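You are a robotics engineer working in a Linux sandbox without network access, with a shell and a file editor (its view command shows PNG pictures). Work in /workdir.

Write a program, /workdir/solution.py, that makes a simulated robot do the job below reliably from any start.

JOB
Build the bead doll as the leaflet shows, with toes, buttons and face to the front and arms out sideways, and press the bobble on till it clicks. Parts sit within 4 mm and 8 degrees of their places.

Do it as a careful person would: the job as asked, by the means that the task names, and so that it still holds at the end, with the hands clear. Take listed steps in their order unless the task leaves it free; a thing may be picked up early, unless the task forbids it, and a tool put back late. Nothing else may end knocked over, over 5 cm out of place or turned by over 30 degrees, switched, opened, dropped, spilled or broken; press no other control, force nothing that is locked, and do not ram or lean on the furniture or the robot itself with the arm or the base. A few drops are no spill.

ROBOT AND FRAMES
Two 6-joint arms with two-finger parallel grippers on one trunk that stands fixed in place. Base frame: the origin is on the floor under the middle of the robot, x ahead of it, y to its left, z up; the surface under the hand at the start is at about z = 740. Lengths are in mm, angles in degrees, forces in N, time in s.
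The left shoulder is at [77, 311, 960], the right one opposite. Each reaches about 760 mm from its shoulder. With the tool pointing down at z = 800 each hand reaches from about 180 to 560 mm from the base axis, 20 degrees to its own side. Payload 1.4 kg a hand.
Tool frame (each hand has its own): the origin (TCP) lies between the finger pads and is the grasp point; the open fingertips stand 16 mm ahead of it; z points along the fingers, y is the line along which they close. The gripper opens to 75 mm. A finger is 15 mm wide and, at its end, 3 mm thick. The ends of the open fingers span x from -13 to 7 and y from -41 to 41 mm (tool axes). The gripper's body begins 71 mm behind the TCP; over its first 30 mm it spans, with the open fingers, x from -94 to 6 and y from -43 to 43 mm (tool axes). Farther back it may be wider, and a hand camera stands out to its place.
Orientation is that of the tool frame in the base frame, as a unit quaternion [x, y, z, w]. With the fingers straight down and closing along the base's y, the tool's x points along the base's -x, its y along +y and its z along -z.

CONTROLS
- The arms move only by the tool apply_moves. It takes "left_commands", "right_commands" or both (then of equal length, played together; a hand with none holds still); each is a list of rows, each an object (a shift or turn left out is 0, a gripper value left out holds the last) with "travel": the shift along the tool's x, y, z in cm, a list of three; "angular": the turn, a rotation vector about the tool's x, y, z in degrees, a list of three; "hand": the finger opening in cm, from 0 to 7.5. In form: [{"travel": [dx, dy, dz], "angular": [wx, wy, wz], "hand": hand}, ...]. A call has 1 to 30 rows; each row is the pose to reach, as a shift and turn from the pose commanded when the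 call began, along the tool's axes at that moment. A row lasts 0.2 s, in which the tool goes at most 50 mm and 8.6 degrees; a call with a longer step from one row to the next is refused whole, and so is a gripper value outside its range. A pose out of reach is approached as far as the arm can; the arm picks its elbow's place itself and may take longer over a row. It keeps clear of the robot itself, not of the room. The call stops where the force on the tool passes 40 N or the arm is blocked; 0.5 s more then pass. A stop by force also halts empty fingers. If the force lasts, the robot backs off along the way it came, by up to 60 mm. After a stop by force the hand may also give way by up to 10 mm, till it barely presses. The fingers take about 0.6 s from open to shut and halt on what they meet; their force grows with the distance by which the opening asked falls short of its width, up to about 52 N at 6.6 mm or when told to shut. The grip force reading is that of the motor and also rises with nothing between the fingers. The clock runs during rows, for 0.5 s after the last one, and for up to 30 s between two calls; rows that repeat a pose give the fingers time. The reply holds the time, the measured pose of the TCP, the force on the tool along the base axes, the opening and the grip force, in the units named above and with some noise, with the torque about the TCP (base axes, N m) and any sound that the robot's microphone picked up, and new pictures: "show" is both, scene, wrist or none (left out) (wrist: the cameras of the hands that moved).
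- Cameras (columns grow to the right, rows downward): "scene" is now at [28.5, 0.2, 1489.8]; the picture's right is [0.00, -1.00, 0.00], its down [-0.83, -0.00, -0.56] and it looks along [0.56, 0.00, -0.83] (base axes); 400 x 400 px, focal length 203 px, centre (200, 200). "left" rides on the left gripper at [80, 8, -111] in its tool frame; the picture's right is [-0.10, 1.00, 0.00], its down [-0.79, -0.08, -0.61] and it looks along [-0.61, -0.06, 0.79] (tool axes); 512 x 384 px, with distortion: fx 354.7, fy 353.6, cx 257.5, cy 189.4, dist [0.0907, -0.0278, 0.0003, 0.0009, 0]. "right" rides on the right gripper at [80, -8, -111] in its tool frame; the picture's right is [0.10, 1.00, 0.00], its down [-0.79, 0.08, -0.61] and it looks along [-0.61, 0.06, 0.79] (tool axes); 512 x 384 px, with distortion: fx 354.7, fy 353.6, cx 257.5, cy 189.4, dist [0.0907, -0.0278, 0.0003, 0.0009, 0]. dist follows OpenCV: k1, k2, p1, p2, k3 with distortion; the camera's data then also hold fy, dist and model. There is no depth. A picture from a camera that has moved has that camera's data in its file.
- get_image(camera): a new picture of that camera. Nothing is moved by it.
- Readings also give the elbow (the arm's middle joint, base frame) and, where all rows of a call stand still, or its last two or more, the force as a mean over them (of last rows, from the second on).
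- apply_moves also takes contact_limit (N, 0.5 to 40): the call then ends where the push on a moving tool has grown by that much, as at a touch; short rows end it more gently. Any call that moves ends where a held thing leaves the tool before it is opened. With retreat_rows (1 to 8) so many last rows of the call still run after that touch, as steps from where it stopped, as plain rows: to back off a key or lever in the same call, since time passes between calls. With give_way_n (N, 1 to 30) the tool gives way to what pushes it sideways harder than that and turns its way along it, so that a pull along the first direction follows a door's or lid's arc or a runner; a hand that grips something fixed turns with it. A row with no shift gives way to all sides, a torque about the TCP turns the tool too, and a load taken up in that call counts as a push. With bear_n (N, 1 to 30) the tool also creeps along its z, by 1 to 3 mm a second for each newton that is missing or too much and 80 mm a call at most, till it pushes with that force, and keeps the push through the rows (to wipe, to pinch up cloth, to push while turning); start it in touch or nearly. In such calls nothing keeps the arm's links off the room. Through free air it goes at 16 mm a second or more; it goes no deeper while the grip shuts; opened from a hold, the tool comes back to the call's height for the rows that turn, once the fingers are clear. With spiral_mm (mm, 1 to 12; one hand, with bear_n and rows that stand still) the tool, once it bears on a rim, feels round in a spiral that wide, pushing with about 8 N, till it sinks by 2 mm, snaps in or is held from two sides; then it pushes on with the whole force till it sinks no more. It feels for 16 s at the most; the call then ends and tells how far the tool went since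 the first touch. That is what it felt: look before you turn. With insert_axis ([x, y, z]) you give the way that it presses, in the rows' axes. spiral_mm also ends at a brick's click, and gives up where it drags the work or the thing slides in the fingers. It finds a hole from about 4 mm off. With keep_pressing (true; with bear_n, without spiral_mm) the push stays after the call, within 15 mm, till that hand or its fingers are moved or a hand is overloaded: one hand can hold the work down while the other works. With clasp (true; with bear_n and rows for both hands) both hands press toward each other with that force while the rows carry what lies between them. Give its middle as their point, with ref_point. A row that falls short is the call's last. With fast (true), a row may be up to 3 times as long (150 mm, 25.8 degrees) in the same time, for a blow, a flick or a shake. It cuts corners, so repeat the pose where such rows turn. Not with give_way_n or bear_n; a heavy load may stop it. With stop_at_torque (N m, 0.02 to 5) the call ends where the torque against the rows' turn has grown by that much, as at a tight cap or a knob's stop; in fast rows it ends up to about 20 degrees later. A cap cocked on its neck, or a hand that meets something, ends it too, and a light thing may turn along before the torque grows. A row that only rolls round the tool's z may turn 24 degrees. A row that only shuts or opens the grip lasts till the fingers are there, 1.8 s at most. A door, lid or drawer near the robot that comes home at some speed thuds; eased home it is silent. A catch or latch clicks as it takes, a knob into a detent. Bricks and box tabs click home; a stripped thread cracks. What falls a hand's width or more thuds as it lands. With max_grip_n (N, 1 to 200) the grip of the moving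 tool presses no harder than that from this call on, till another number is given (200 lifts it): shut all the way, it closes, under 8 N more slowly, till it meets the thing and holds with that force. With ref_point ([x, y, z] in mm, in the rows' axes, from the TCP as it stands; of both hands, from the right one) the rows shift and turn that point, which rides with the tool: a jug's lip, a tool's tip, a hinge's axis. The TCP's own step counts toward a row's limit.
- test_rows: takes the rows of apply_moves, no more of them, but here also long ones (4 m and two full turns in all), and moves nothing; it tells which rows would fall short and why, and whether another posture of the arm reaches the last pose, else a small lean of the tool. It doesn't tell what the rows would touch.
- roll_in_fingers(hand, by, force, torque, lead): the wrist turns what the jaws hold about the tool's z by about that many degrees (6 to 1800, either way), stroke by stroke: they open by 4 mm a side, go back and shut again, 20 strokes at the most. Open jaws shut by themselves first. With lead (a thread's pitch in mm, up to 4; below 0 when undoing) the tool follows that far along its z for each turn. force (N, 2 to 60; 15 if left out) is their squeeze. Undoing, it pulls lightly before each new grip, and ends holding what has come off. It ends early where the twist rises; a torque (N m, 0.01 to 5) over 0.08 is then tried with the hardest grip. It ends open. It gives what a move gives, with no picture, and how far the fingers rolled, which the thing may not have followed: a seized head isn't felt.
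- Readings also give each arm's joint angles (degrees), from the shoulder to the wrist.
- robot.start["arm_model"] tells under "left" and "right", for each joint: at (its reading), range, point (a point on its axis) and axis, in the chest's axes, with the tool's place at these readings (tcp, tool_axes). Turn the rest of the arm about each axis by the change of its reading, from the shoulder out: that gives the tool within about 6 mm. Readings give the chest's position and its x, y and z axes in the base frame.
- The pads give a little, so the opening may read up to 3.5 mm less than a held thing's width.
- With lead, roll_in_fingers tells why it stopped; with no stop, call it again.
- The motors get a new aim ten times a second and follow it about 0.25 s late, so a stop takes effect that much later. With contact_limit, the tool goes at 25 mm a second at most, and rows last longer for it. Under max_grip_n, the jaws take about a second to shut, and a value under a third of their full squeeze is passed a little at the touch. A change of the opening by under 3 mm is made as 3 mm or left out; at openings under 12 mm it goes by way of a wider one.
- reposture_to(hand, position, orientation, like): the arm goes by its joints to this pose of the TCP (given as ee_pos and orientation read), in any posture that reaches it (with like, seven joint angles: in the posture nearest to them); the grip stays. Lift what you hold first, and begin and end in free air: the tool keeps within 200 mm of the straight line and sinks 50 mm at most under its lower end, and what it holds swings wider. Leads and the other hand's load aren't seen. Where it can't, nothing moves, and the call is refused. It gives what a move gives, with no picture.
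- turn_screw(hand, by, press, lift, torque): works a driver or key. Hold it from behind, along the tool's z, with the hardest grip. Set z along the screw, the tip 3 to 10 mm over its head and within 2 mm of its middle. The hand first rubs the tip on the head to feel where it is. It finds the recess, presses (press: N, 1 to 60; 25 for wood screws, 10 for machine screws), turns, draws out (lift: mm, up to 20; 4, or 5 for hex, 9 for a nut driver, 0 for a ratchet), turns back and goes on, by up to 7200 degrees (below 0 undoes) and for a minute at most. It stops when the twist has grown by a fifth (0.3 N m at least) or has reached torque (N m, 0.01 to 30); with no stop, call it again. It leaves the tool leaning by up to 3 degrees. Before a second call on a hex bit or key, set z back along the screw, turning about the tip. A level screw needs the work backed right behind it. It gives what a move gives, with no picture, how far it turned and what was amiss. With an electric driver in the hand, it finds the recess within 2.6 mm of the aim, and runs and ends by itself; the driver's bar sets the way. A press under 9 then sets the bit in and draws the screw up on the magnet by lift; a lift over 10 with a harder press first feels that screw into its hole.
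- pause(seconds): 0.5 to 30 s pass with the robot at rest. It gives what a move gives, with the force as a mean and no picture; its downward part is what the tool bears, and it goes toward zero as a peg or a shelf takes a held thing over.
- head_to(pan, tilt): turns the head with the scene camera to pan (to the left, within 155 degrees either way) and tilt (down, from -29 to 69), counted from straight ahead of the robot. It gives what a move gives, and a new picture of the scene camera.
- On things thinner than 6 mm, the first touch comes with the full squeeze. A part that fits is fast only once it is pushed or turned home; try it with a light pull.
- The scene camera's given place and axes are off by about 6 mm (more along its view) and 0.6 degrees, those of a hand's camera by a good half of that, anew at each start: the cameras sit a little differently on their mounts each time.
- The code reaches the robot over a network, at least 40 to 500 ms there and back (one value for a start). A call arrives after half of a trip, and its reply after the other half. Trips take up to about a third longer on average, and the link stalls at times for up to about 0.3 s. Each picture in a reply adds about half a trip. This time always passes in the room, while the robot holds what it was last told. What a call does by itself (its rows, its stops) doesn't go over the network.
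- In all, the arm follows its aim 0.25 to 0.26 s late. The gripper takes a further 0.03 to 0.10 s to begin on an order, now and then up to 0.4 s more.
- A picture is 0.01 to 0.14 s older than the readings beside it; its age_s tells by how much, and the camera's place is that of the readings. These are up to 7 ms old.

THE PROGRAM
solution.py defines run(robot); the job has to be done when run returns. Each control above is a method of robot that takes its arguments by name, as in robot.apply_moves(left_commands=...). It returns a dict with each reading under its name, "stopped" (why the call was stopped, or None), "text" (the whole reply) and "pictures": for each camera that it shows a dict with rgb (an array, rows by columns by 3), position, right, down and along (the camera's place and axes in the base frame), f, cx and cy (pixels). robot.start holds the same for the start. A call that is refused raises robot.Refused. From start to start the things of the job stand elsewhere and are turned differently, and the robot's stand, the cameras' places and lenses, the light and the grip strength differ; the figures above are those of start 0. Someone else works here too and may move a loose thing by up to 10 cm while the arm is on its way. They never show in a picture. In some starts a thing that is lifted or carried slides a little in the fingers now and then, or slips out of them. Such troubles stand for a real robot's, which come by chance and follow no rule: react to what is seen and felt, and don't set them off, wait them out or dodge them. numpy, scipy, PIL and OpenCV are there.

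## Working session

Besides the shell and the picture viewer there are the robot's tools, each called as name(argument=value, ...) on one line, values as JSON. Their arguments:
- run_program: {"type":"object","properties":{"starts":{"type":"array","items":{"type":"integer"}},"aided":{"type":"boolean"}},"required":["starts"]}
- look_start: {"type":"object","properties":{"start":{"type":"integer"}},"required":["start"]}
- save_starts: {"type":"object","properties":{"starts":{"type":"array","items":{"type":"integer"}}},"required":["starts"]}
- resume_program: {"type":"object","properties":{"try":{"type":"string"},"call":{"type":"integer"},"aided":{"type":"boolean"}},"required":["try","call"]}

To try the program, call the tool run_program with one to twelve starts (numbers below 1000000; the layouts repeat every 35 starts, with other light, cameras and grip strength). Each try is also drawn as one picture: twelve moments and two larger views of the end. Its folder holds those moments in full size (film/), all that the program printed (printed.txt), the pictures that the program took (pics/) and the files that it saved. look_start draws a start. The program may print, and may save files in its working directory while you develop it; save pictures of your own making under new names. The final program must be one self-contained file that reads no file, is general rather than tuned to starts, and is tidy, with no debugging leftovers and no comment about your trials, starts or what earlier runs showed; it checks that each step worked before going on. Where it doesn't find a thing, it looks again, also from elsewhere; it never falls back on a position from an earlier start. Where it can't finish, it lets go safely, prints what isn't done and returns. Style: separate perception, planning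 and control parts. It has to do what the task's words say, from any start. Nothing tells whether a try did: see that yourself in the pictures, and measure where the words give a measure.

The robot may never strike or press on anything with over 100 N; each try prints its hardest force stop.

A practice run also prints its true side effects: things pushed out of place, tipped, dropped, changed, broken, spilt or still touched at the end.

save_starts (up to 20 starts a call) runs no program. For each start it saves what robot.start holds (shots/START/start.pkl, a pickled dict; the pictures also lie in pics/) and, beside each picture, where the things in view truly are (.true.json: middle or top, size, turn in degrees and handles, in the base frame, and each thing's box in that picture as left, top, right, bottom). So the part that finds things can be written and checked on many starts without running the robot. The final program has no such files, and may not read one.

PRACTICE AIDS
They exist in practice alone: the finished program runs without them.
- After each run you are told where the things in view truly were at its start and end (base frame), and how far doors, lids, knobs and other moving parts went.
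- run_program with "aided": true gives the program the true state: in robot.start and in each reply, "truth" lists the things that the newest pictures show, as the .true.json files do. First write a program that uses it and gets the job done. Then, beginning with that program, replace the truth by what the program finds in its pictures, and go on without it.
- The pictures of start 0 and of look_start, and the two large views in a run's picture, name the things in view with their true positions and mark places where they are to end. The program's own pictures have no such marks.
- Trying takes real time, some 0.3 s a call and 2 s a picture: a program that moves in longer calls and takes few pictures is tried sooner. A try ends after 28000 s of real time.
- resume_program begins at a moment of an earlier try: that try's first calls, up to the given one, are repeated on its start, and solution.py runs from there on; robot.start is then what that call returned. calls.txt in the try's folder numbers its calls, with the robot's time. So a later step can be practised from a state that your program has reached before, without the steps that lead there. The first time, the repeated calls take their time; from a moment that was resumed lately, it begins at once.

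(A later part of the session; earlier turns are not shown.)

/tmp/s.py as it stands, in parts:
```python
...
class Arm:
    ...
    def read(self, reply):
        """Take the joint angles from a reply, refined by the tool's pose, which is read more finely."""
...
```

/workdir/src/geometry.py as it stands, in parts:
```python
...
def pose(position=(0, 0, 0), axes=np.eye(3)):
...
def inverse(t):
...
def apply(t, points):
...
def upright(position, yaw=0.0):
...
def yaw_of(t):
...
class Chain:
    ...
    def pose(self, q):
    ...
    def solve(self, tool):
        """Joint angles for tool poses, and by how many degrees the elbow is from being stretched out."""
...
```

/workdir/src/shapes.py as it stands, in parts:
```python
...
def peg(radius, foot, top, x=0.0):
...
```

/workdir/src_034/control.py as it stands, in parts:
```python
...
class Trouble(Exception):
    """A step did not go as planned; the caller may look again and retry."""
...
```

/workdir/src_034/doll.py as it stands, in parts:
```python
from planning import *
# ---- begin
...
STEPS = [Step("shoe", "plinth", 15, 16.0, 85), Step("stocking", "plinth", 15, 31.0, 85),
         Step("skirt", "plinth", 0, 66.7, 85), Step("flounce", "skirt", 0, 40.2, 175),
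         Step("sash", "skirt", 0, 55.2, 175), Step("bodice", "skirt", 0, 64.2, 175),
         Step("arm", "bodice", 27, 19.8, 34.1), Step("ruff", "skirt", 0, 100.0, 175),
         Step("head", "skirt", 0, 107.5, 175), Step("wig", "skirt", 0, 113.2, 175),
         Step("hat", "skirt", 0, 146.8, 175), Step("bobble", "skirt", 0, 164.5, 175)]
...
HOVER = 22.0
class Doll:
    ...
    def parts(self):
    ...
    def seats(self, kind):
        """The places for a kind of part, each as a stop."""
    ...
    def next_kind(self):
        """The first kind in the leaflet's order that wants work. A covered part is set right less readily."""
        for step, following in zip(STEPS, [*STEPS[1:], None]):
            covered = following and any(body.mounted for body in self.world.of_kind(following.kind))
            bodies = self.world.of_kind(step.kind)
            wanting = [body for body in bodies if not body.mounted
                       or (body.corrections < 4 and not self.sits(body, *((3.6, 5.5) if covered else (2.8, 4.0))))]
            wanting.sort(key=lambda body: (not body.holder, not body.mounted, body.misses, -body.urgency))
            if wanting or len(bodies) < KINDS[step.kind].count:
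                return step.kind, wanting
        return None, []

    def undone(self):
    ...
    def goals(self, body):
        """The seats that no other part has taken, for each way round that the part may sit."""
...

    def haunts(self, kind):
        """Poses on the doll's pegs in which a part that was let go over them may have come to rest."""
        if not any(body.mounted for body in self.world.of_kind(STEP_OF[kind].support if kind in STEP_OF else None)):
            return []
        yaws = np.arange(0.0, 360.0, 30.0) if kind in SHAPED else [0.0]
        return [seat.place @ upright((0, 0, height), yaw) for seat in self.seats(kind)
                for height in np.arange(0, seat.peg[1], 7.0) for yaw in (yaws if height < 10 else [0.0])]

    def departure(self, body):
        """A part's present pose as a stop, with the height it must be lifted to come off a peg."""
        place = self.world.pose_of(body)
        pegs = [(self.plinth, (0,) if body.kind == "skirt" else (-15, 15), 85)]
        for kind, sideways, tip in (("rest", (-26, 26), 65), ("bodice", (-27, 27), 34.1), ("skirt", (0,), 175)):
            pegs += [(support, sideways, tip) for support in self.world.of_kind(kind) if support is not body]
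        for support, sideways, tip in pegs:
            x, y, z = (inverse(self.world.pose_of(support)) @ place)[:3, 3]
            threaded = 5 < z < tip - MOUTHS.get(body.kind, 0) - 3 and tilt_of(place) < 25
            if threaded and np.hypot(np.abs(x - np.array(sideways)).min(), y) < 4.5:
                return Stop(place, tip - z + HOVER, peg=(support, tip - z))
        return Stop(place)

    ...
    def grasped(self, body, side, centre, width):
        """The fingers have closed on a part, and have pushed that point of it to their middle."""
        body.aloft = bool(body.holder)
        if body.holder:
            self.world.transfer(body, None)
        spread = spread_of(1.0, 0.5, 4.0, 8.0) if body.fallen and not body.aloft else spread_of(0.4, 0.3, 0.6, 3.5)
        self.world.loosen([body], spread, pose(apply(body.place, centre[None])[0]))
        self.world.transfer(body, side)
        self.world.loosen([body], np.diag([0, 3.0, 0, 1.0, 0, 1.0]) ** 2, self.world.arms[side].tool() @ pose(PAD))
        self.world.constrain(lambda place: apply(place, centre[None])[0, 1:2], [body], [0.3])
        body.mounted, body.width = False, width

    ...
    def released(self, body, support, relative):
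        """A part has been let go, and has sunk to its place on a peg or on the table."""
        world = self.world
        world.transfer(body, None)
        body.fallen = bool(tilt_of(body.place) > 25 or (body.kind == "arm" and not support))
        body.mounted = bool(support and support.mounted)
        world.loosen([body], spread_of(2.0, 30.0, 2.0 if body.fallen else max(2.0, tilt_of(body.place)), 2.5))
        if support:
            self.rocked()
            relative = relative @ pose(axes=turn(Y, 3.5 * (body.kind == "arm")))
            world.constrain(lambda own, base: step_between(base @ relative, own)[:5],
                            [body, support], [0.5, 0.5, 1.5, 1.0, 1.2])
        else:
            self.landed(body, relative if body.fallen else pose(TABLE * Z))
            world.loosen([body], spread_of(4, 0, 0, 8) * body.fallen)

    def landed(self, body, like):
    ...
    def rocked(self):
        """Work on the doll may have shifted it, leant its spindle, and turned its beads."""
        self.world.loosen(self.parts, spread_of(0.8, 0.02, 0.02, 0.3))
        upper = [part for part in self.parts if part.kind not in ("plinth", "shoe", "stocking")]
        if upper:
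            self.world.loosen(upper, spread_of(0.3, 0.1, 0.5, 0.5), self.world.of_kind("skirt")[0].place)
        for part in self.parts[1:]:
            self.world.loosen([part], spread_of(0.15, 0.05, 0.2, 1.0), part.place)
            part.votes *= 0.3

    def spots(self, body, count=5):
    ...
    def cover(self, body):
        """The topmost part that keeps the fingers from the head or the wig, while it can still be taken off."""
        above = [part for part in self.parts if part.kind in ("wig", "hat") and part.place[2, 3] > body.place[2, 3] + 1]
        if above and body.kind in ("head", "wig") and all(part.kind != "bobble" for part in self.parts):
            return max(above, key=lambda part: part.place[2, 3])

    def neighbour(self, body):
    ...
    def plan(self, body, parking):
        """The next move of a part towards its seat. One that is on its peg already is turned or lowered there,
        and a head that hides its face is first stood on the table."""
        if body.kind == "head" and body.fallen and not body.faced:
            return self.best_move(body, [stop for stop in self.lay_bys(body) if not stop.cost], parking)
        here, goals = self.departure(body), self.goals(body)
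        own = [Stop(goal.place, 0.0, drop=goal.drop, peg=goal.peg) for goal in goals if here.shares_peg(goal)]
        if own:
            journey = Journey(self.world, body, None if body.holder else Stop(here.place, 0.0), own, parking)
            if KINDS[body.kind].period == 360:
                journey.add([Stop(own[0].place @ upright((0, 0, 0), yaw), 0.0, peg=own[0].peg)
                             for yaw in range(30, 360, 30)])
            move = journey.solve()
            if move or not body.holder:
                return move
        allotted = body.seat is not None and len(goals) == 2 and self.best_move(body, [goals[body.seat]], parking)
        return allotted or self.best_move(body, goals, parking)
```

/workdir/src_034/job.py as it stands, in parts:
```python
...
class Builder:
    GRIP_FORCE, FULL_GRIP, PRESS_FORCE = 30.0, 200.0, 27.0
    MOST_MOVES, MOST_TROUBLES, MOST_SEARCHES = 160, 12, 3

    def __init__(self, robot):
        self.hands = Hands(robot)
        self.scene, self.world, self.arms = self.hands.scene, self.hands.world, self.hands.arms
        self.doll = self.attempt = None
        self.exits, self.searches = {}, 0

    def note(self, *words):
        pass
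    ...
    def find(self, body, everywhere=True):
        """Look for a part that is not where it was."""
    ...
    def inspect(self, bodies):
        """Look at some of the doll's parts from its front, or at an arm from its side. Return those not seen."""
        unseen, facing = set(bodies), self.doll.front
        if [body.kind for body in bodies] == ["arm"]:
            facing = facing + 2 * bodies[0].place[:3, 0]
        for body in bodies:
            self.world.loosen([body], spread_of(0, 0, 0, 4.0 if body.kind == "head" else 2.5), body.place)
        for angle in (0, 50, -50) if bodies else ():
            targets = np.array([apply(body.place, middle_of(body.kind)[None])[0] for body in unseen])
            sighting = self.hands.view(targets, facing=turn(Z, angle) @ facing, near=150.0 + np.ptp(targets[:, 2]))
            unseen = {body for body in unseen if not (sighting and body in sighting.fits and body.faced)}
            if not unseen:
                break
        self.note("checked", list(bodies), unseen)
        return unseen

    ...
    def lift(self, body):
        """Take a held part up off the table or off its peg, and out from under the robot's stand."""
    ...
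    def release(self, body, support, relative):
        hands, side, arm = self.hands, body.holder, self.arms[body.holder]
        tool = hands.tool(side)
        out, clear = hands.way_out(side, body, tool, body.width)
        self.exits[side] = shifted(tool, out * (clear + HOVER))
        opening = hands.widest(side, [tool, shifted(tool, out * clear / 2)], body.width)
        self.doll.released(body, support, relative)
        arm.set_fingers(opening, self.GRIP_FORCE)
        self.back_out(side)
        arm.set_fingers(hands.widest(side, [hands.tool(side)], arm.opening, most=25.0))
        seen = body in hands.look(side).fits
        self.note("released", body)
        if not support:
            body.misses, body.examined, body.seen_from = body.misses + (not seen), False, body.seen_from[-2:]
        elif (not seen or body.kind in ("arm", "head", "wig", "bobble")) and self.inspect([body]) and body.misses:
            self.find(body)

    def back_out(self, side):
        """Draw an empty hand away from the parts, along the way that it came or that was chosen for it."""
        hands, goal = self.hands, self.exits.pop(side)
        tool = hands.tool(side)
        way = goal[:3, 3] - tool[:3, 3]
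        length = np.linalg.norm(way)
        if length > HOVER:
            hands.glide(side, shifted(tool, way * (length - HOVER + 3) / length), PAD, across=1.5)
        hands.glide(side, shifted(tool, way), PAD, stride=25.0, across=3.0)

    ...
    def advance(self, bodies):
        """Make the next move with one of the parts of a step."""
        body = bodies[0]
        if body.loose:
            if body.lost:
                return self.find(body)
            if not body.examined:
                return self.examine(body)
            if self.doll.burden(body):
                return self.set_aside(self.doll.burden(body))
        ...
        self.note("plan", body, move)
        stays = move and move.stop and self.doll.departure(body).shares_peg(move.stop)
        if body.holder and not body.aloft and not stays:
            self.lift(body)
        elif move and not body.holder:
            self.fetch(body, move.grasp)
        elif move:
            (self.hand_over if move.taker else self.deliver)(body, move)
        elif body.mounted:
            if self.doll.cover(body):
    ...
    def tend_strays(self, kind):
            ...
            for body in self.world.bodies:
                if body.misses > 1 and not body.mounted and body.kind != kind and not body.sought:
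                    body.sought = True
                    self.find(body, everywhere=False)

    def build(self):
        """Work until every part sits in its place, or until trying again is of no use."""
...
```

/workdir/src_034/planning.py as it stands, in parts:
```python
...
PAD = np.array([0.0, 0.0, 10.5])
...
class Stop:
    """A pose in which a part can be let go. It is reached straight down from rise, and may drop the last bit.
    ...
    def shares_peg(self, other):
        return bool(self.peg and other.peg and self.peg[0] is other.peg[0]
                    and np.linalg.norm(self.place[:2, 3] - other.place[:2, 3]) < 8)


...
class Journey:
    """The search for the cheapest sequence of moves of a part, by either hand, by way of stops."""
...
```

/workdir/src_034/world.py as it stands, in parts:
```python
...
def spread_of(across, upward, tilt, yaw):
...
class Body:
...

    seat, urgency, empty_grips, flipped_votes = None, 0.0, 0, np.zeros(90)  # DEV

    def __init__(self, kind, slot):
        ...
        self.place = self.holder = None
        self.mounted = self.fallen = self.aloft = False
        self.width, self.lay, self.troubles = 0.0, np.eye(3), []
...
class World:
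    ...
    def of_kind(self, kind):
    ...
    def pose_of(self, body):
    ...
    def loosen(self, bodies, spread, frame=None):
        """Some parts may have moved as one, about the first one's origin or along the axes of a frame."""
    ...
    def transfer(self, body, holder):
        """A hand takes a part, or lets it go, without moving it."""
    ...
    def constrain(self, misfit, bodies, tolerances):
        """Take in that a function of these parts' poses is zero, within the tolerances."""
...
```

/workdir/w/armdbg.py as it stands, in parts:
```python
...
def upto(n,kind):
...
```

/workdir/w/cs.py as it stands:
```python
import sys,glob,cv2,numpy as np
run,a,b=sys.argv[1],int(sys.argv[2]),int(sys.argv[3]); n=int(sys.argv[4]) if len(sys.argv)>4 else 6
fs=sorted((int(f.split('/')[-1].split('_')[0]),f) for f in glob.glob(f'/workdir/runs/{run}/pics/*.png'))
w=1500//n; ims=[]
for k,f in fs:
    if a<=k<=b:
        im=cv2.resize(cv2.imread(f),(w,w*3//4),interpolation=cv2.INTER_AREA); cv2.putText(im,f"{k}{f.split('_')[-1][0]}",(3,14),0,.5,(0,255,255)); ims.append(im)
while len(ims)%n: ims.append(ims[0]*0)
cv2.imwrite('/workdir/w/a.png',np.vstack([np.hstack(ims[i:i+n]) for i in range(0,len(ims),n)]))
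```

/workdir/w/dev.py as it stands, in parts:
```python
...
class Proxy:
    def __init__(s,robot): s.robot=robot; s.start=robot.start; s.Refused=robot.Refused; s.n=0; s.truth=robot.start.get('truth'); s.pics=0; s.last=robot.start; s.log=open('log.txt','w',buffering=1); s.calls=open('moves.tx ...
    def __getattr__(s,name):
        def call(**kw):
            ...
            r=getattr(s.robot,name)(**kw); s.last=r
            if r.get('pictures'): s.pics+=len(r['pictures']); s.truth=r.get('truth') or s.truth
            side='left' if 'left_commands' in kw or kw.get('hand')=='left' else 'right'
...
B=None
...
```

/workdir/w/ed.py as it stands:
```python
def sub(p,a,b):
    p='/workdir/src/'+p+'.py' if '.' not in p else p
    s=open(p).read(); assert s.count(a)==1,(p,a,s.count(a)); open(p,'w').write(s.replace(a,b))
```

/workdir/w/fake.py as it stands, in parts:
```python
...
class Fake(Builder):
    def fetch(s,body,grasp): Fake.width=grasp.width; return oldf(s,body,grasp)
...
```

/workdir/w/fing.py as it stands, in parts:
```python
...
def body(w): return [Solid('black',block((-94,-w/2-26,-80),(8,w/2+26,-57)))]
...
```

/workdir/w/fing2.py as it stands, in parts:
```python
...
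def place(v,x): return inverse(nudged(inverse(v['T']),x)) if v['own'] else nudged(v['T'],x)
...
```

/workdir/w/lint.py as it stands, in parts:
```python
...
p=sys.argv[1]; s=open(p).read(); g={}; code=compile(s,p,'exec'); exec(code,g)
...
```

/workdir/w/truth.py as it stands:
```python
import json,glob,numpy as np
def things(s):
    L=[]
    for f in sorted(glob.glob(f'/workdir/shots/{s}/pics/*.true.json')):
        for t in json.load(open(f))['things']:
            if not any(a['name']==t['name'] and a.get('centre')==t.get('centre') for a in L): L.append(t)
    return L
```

View /workdir/w/a.png

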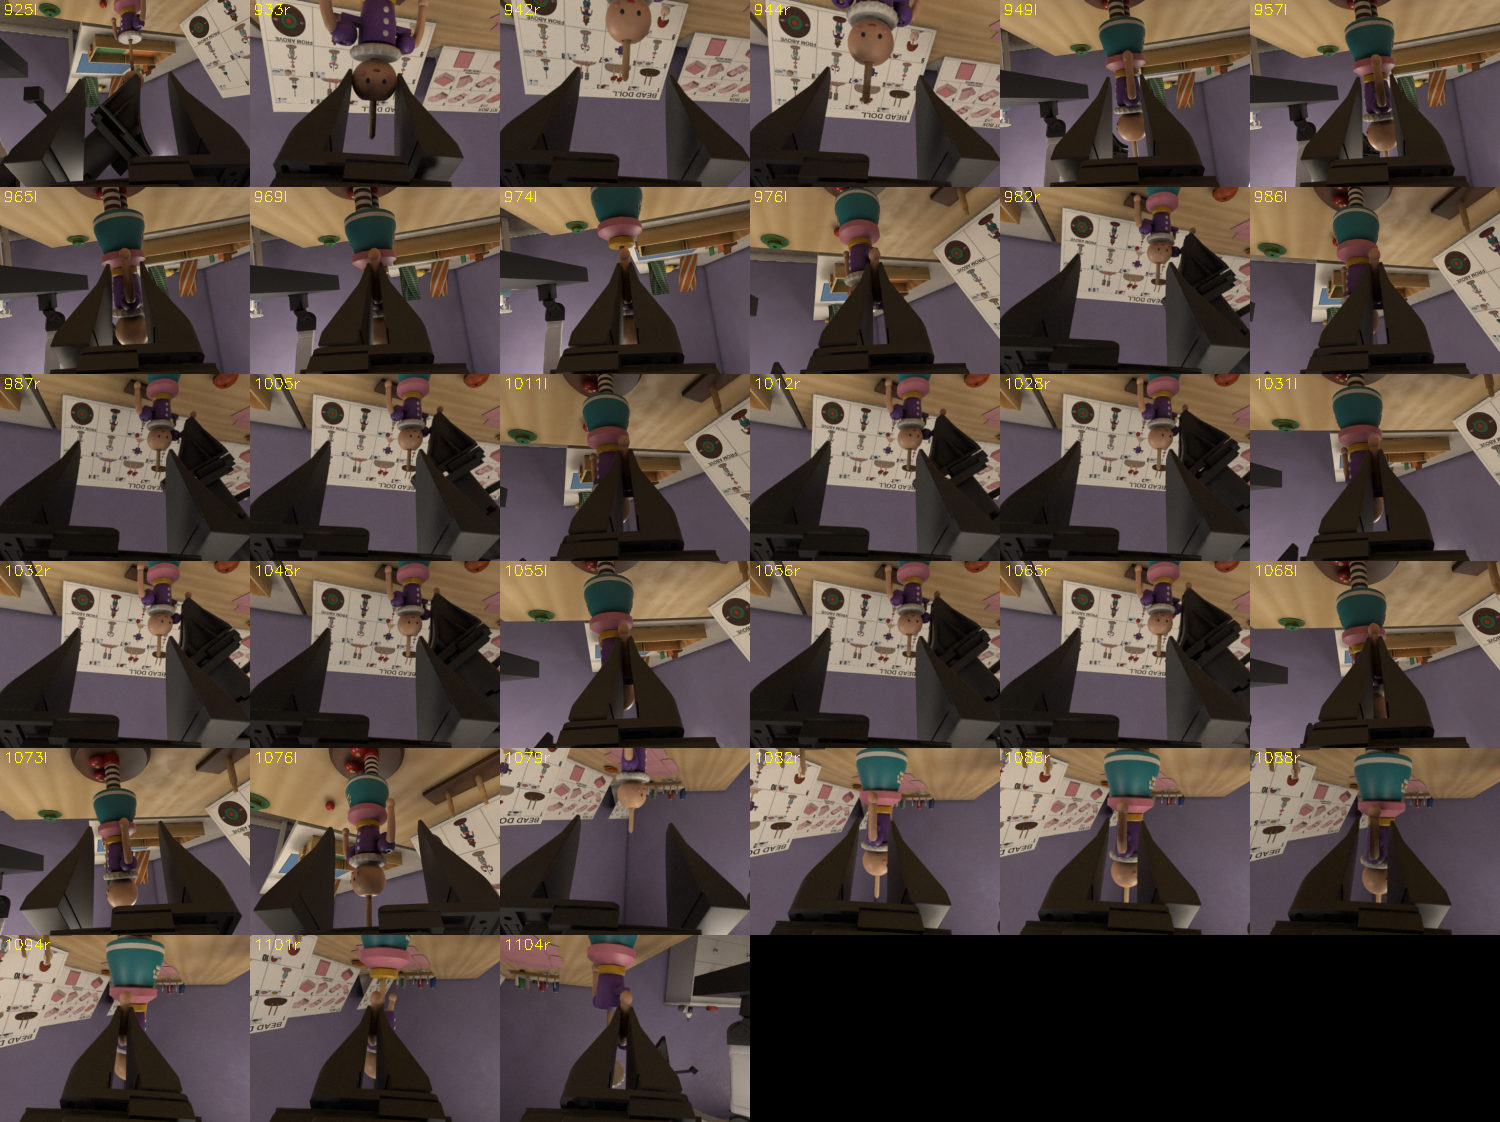

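```bash
cd /workdir/w; python cs.py 034_start139 704 924 7; cp a.png b.png; python cs.py 034_start139 1104 1295 7
```

```text
(no output)
```

View /workdir/w/b.png

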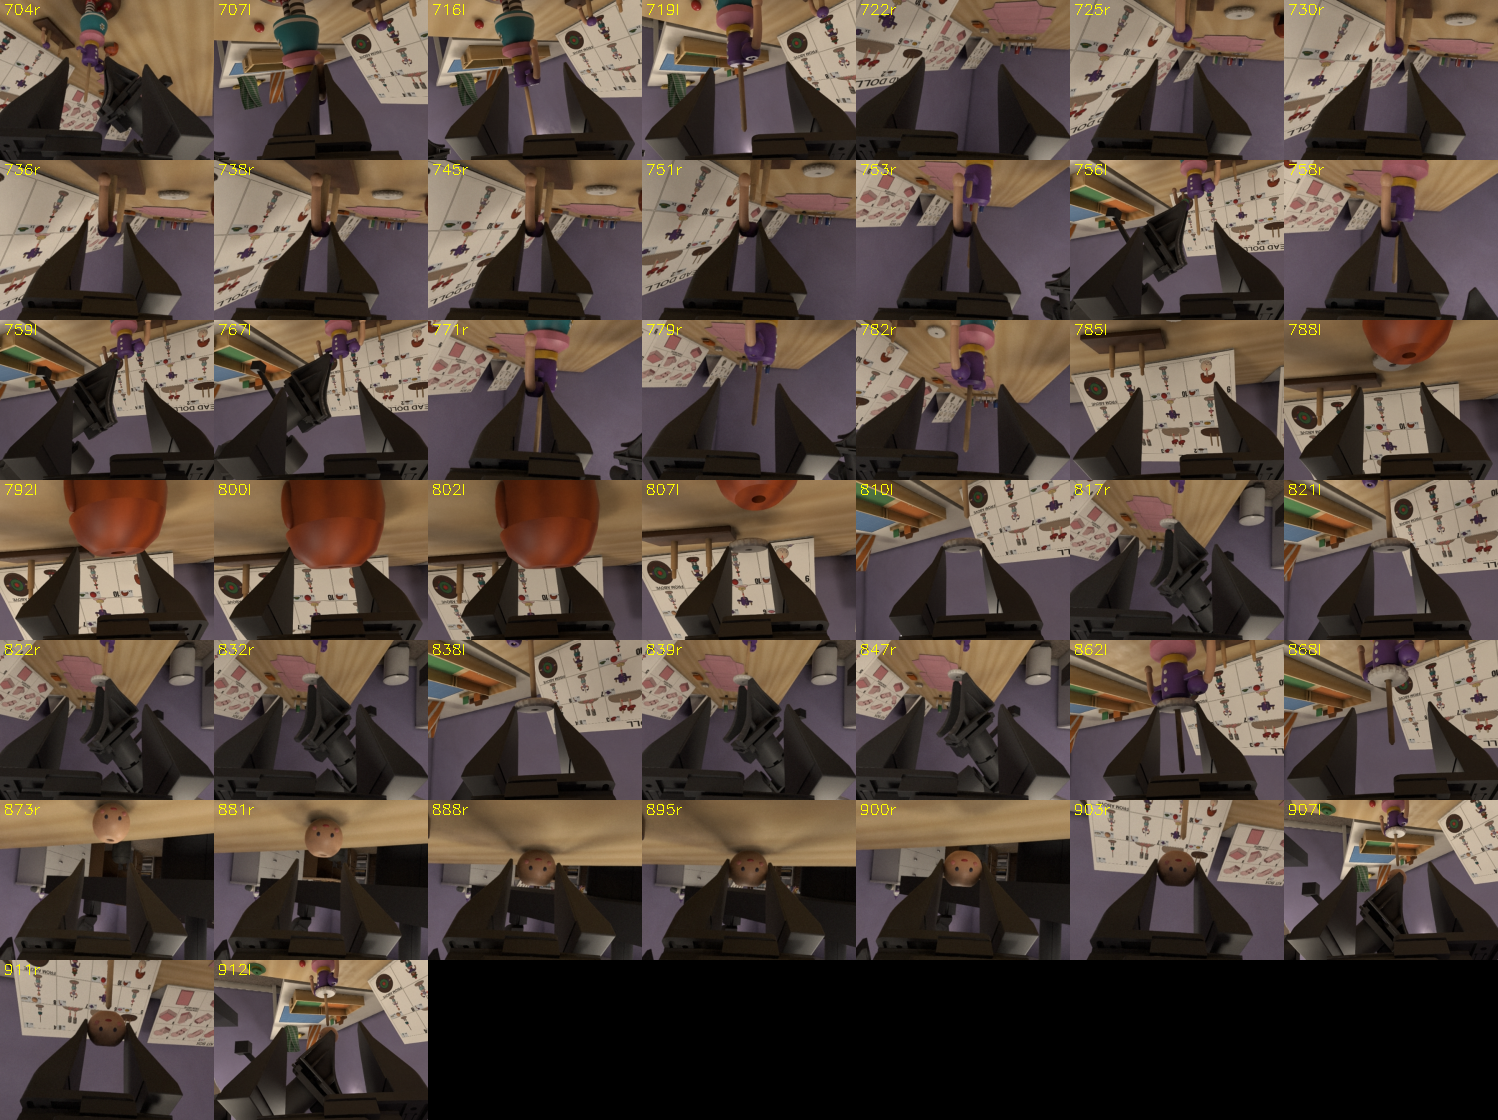

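View /workdir/w/a.png

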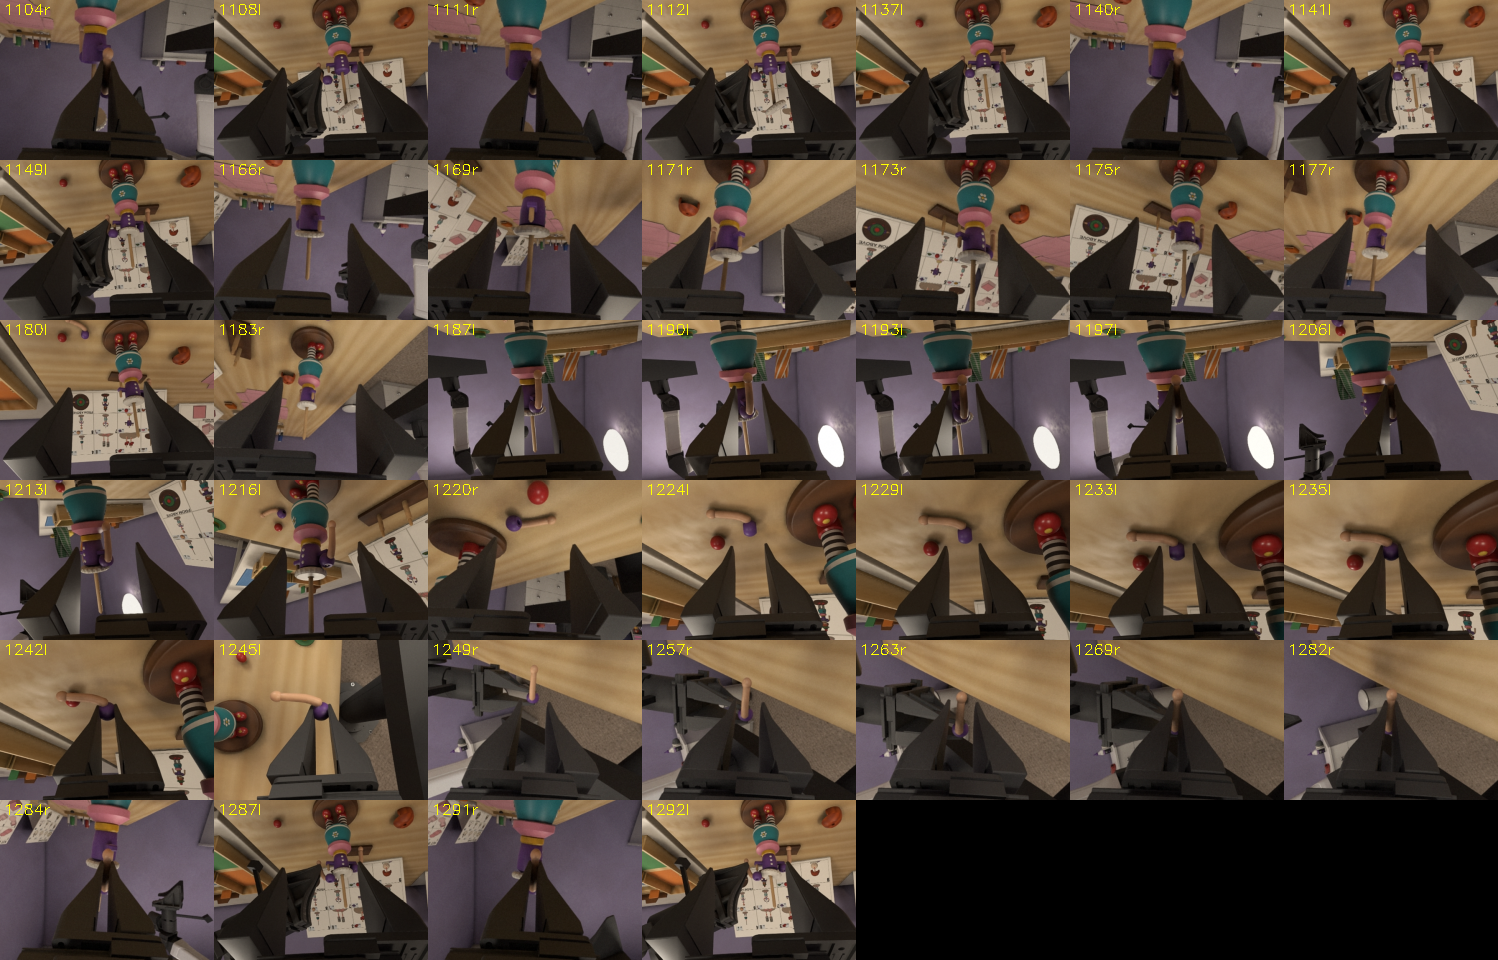

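```bash
cd /workdir/w; grep -E "(hover|lowered|released|checked) (arm|bodice)" ../runs/033_start5/log.txt | cut -c1-125 | sed 's/| plinth.*//'; cat tr.py | head -30
```

```text
[582] hover bodice est [ 515.6  -39.2 1004.1] y-56.8 t0.1 | true [ 512.  -36. 1003.] y-57 t2 
[618] lowered bodice est [516.  -40.5 874.6] y-57.1 t1.4 | true [513. -40. 874.] y-58 t0 
[627] released bodice est [516.5 -40.7 871.6] y-58.0 t0.4 | true [513. -40. 871.] y-58 t0 
[689] hover arm est [531.9 -63.6 937.5] y-56.3 t1.6 | true [526.  -61.1 937.4] y-54 t1 
[720] lowered arm est [531.8 -64.5 893.1] y-57.0 t0.6 | true [525.9 -62.2 894.4] y-53 t3 
[729] released arm est [531.8 -64.6 891.4] y-51.4 t4.4 | true [526.5 -60.5 891.4] y-50 t5 
[732] checked arm est [531.5 -64.2 891. ] y-49.9 t4.2 | true [526.5 -60.5 891.4] y-50 t5 
[767] lowered arm est [532.5 -64.3 892.5] y-57.0 t0.4 | true [528.4 -61.9 894.4] y-57 t2 
[773] released arm est [533.  -64.9 890.8] y-56.5 t3.3 | true [528.4 -59.9 891.4] y-57 t5 
[776] checked arm est [533.1 -64.  891. ] y-57.7 t3.5 | true [528.4 -59.9 891.4] y-57 t5 
[824] hover arm est [498.8 -19.2 926.9] y122.9 t0.1 | true [495.5 -18.2 927.4] y122 t2 
[843] lowered arm est [499.5 -20.1 892. ] y123.7 t0.7 | true [496.5 -19.2 892.4] y122 t0 
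[849] released arm est [499.7 -20.6 890.6] y122.5 t3.2 | true [497.5 -20.2 891.4] y122 t5 
[852] checked arm est [499.5 -20.4 890.9] y123.4 t3.8 | true [497.5 -20.2 891.4] y122 t5 
[1151] checked bodice est [516.6 -40.8 870.5] y-50.8 t0.2 | true [513. -39. 870.] y-52 t0 
[1156] checked arm est [499.8 -20.  890.5] y122.9 t4.1 | true [497.5 -19.2 891.4] y122 t5 
[1159] checked arm est [533.1 -61.5 890.5] y-55.8 t4.3 | true [528.2 -59.  891.4] y-56 t5 
[1222] checked bodice est [516.7 -40.6 870.4] y-50.6 t0.1 | true [513. -39. 870.] y-52 t0 
[1226] checked arm est [499.8 -20.2 890.4] y123.3 t4.1 | true [497.5 -19.2 891.4] y122 t5 
[1228] checked arm est [533.1 -61.8 890.4] y-55.1 t4.2 | true [529.2 -59.  891.4] y-56 t5 
import sys; sys.path.insert(0,'/workdir/src'); sys.path.insert(0,'/workdir/w')
from world import *
from truth import things
import pickle,time
np.set_printoptions(precision=2,suppress=True,linewidth=200)
KIND={'doll plinth':'plinth','doll shoe':'shoe','striped doll stocking':'stocking','hat bobble':'bobble','arm rest':'rest'}
OFF={'shoe':(0,9.5),'arm':(-8.5,0)}
def true_pose(t):
    k=KIND.get(t['name'],t['name'].replace('doll ',''))
    if k not in SHAPES or 'yaw' not in t: return None,None
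    if t.get('tilt',0)>8: return k,None
    T=upright([*t['centre'][:2],t['foot_top_z'][0]],t['yaw'])@pose([*OFF.get(k,(0,0)),0])
    if k=='arm': T[2,3]=t['foot_top_z'][1]-15.6
    return k,T
def load(run):
    d=pickle.load(open(f'/workdir/runs/{run}/log.pkl','rb')); n=int(run.split('start')[1])%35
    if isinstance(d,tuple): st,log=d
    else:
        st=pickle.load(open(f'/workdir/shots/{n}/start.pkl','rb')); log=[]
        from control import Arm
        class R: start=st
        A={s:Arm(R,s) for s in SIDES}
        for (t0,a),(t1,b) in zip(d,d[1:]):
            if t0=='pause':
                s=list(b['pictures'])[0]; A[s].read(a); log.append((s,A[s].q.copy(),75.,b['pictures'][s],b['truth']))
    L=things(n)
    for l in log:
        for t in (l[4] or []):
            if 'size' in t and not any(a['name']==t['name'] and np.linalg.norm(np.array(a['centre'])-t['centre'])<25 for a in L if 'centre' in a): L.append(t)
    return st,log,L
```

```bash
cd /workdir/w; export OMP_NUM_THREADS=1 OPENBLAS_NUM_THREADS=1; cat > e6.py <<'E'
from ed import sub
sub('doll','''        for step, following in zip(STEPS, [*STEPS[1:], None]):
            covered = following and any(body.mounted for body in self.world.of_kind(following.kind))
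''','''        for number, step in enumerate(STEPS):
            covered = {part.kind for part in self.parts} & {later.kind for later in STEPS[number + 1:]} - {"arm"}
''')
sub('doll','(3.6, 5.5) if covered','(3.6, 6.0) if covered')
sub('doll','''        place = self.world.pose_of(body)
        pegs = [''','''        place, leeway = self.world.pose_of(body), 12.0 if body.mounted or (body.holder and body.pegged) else 4.5
        pegs = [''')
sub('doll','''y) < 4.5:
                return Stop(place, tip - z + HOVER''','''y) < leeway:
                return Stop(place, tip - z + HOVER''')
sub('planning','''other.place[:2, 3]) < 8)''','''other.place[:2, 3]) < 13)''')
sub('world','''self.mounted = self.fallen = self.aloft = False''','''self.mounted = self.fallen = self.aloft = self.pegged = False''')
sub('world','''seat, urgency, empty_grips, flipped_votes = None, 0.0, 0, np.zeros(90)  # DEV''','''pegged = False  # DEV''')
sub('doll','''        body.aloft = bool(body.holder)
        if body.holder:
            self.world.transfer(body, None)
        spread = spread_of(1.0, 0.5, 4.0, 8.0) if body.fallen and not body.aloft else spread_of(0.4, 0.3, 0.6, 3.5)
''','''        body.aloft, body.pegged = bool(body.holder), body.mounted
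        if body.holder:
            self.world.transfer(body, None)
        tool, before = self.world.arms[side].tool(), body.place
        spread = spread_of(1.0, 0.5, 4.0, 8.0) if body.fallen and not body.aloft else spread_of(0.4, 0.3, 0.6, 3.5)
''')
sub('doll','''np.diag([0, 3.0, 0, 1.0, 0, 1.0]) ** 2, self.world.arms[side].tool() @ pose(PAD))
        self.world.constrain(lambda place: apply(place, centre[None])[0, 1:2], [body], [0.3])
''','''np.diag([0, 3.0, 0, 1.0, 0, 1.0]) ** 2, tool @ pose(PAD))
        self.world.constrain(lambda place: apply(place, centre[None])[0, 1:2], [body], [0.3])
        if body.pegged and body.kind == "arm":
            self.world.constrain(lambda place: (tool @ place - before)[:2, 3], [body], [0.7, 0.7])
''')
sub('doll','''        body.mounted = bool(support and support.mounted)
''','''        body.mounted, body.sought = bool(support and support.mounted), False
''')
sub('doll','''                            [body, support], [0.5, 0.5, 1.5, 1.0, 1.2])
''','''                            [body, support], [0.5, 0.5, 1.5, 1.0, 1.2])
            for arm in [part for part in self.parts if part.kind == "arm" and body.kind == "bodice"]:
                world.loosen([arm], spread_of(0, 0, 0, 15), body.place)
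                world.constrain(lambda own, base: (inverse(base) @ own)[1:2, 3], [arm, body], [0.7])
''')
sub('doll','''        if upper:
            self.world.loosen(upper, spread_of(0.3, 0.1, 0.5, 0.5), self.world.of_kind("skirt")[0].place)
        for part in self.parts[1:]:
            self.world.loosen([part], spread_of(0.15, 0.05, 0.2, 1.0), part.place)
            part.votes *= 0.3
''','''        torso = [part for part in upper if part.kind in ("bodice", "arm")]
        for group, spread in ((upper, spread_of(0.3, 0.1, 0.5, 0.5)), (torso, spread_of(0, 0, 0, 2.5))):
            if group:
                self.world.loosen(group, spread, self.world.of_kind("skirt")[0].place)
        for part in self.parts[1:]:
            self.world.loosen([part], spread_of(0.15, 0.05, 0.2, 1.0), part.place)
            part.votes, part.examined = 0.3 * part.votes, False
''')
sub('doll','''        """The topmost part that keeps the fingers from the head or the wig, while it can still be taken off."""
        above = [part for part in self.parts if part.kind in ("wig", "hat") and part.place[2, 3] > body.place[2, 3] + 1]
        if above and body.kind in ("head", "wig") and all(part.kind != "bobble" for part in self.parts):
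            return max(above, key=lambda part: part.place[2, 3])
''','''        """The topmost bead, if it keeps the fingers from the bodice, the head or the wig and can be taken off."""
        top = max((part for part in self.parts if part.kind != "arm"), key=lambda part: part.place[2, 3])
        if body.kind in ("bodice", "head", "wig") and top is not body and top.kind != "bobble":
            return top
''')
sub('doll','''    def haunts(self, kind):''','''    def own_seats(self, body):
        """The goals on the peg that a part is on already."""
        return [goal for goal in self.goals(body) if goal.shares_peg(self.departure(body))]

    def haunts(self, kind):''')
sub('doll','''        here, goals = self.departure(body), self.goals(body)
        own = [Stop(goal.place, 0.0, drop=goal.drop, peg=goal.peg) for goal in goals if here.shares_peg(goal)]
        if own:
            journey = Journey(self.world, body, None if body.holder else Stop(here.place, 0.0), own, parking)
''','''        goals = self.goals(body)
        own = [Stop(goal.place, 0.0, drop=goal.drop, peg=goal.peg) for goal in self.own_seats(body)]
        if own:
            journey = Journey(self.world, body, None if body.holder else Stop(body.place, 0.0), own, parking)
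''')
sub('doll','''            move = journey.solve()
            if move or not body.holder:
                return move
''','''            return journey.solve()
''')
sub('job','''        unseen, facing = set(bodies), self.doll.front
''','''        unseen, facing = set(bodies), self.doll.front
''')
sub('job','''        for body in bodies:
            self.world.loosen([body], spread_of(0, 0, 0, 4.0 if''','''        for body in bodies:
            body.examined = True
            self.world.loosen([body], spread_of(0, 0, 0, 4.0 if''')
sub('job','''        elif (not seen or body.kind in ("arm", "head", "wig", "bobble")) and self.inspect([body]) and body.misses:
''','''        elif (not seen or body.kind in self.INSPECTED) and self.inspect([body]) and body.misses:
''')
sub('job','''    MOST_MOVES, MOST_TROUBLES, MOST_SEARCHES = 160, 12, 3
''','''    MOST_MOVES, MOST_TROUBLES, MOST_SEARCHES = 180, 12, 3
    INSPECTED = ("bodice", "arm", "head", "wig", "bobble")
''')
sub('job','''        body = bodies[0]
        if body.loose:''','''        body = bodies[0]
        if body.mounted and not body.examined:
            return self.inspect([body])
        if body.loose:''')
sub('job','''        stays = move and move.stop and self.doll.departure(body).shares_peg(move.stop)
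        if body.holder and not body.aloft and not stays:
            self.lift(body)
        elif move and not body.holder:
            self.fetch(body, move.grasp)
        elif move:
            (self.hand_over if move.taker else self.deliver)(body, move)
''','''        resting, seats = body.holder and not body.aloft, self.doll.own_seats(body)
        if resting and not seats:
            self.lift(body)
        elif move and not body.holder:
            self.fetch(body, move.grasp)
        elif move:
            (self.hand_over if move.taker else self.deliver)(body, move)
        elif resting:
            self.leave_on_peg(body, seats[0])
''')
sub('job','''    def back_out(self, side):''','''    def leave_on_peg(self, body, seat):
        """Let go of a part that cannot be brought to its seat in this grip. Lifting it might take others along."""
        support, yaw = seat.peg[0], yaw_of(inverse(seat.place) @ self.world.pose_of(body))
        self.release(body, support, inverse(support.place) @ seat.place @ upright((0, 0, 0), yaw))
        raise Trouble(f"the {body.kind} cannot be set right in this grip")

    def back_out(self, side):''')
sub('job','''                if body.misses > 1 and not body.mounted and body.kind != kind and not body.sought:
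                    body.sought = True
                    self.find(body, everywhere=False)
''','''                if body.misses > 1 and (body.mounted or body.kind != kind) and not body.sought:
                    body.sought = True
                    if body.loose or (self.inspect([body]) and body.misses > 2):
                        self.find(body, everywhere=False)
''')
E
python e6.py; cat > corr.py <<'E'
"""corrections with the fake robot: layout, last mounted kind, part to turn, angle"""
from armdbg import *
import fake
for spec in sys.argv[1:]:
    n,nxt,kind,ang=spec.split(','); B=upto(int(n),nxt); W=B.world; b=W.of_kind(kind)[0]
    old=b.place; b.place=b.place@upright((0,0,0),float(ang))
    if kind=='bodice':
        for a in W.of_kind('arm'):
            if a.mounted: a.place=b.place@inverse(old)@a.place
    Fake.log=[]; t0=time.time(); lifts=[]
    ol=B.lift; B.lift=lambda body:(lifts.append(body.kind),ol(body))
    B.build(); print(spec,f't{time.time()-t0:.0f}',' '.join(Fake.log),'lifts',lifts,[(o.kind,o.corrections) for o in W.bodies if o.corrections],B.doll.undone(),flush=True)
E
(python corr.py 34,wig,arm,9 34,bobble,bodice,9 5,ruff,bodice,-7 > c1.txt 2>&1 & python corr.py 0,bobble,arm,-9 3,bobble,bodice,-20 8,bobble,head,9 > c2.txt 2>&1; wait); cat c1.txt c2.txt
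```

```text
34,wig,arm,9 t43 wig:L* wig:L hat:L bobb:L lifts ['wig', 'wig', 'hat', 'bobble'] [('arm', 1)] []
34,bobble,bodice,9 t54 bodice:NONE hat:L* bodice:NONE wig:L* bodice:NONE head:L* bodice:NONE ruff:L* ruff:L head:L wig:L hat:L bobb:L lifts ['hat', 'wig', 'head', 'ruff', 'ruff', 'head', 'wig', 'hat', 'bobble'] [('bodice', 3.0)] []
5,ruff,bodice,-7 t29 ruff:R head:R wig:L* wig:R hat:R bobb:R lifts ['ruff', 'head', 'wig', 'wig', 'hat', 'bobble'] [('bodice', 1)] []
0,bobble,arm,-9 t19 bobb:L lifts ['bobble'] [('arm', 1)] []
3,bobble,bodice,-20 t53 bodice:NONE hat:L* bodice:NONE wig:L* bodice:NONE head:L* bodice:NONE ruff:L* ruff:L head:L wig:L hat:L bobb:L lifts ['hat', 'wig', 'head', 'ruff', 'ruff', 'head', 'wig', 'hat', 'bobble'] [('bodice', 3.0)] []
8,bobble,head,9 t25 head:NONE hat:L* head:NONE wig:R* wig:R hat:L bobb:R lifts ['hat', 'wig', 'wig', 'hat', 'bobble'] [('head', 2.0)] []
```

```bash
cd /workdir/w; python - <<'E'
s=open('dev.py').read()
s=s.replace("s.calls=open('moves.txt','w',buffering=1)","s.calls=open('moves.txt','w',buffering=1); s.rec=open('replies.pkl','wb')")
s=s.replace("            if r.get('pictures'): s.pics+=","            pickle.dump((s.n,name,{k:({c:{a:b for a,b in p.items() if a!='rgb'} for c,p in v.items()} if k=='pictures' and v else v) for k,v in r.items()}),s.rec); s.rec.flush()\n            if r.get('pictures'): s.pics+=")
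open('dev.py','w').write(s)
E
cat > ../solution.py <<'E'
import sys; sys.path.insert(0,'/workdir/w')
import dev
def run(robot): dev.run(robot, {})
E
python build.py /tmp/s.py; python lint.py /tmp/s.py; python -c "import dev"; rm -rf ../src_035; cp -r ../src ../src_035; df -h /workdir | tail -1
```

```text
2893 lines 0 long
once: ['run', '__len__']
stored never loaded: set()
/dev/vda        252G  7.2G   75G   9% /
```

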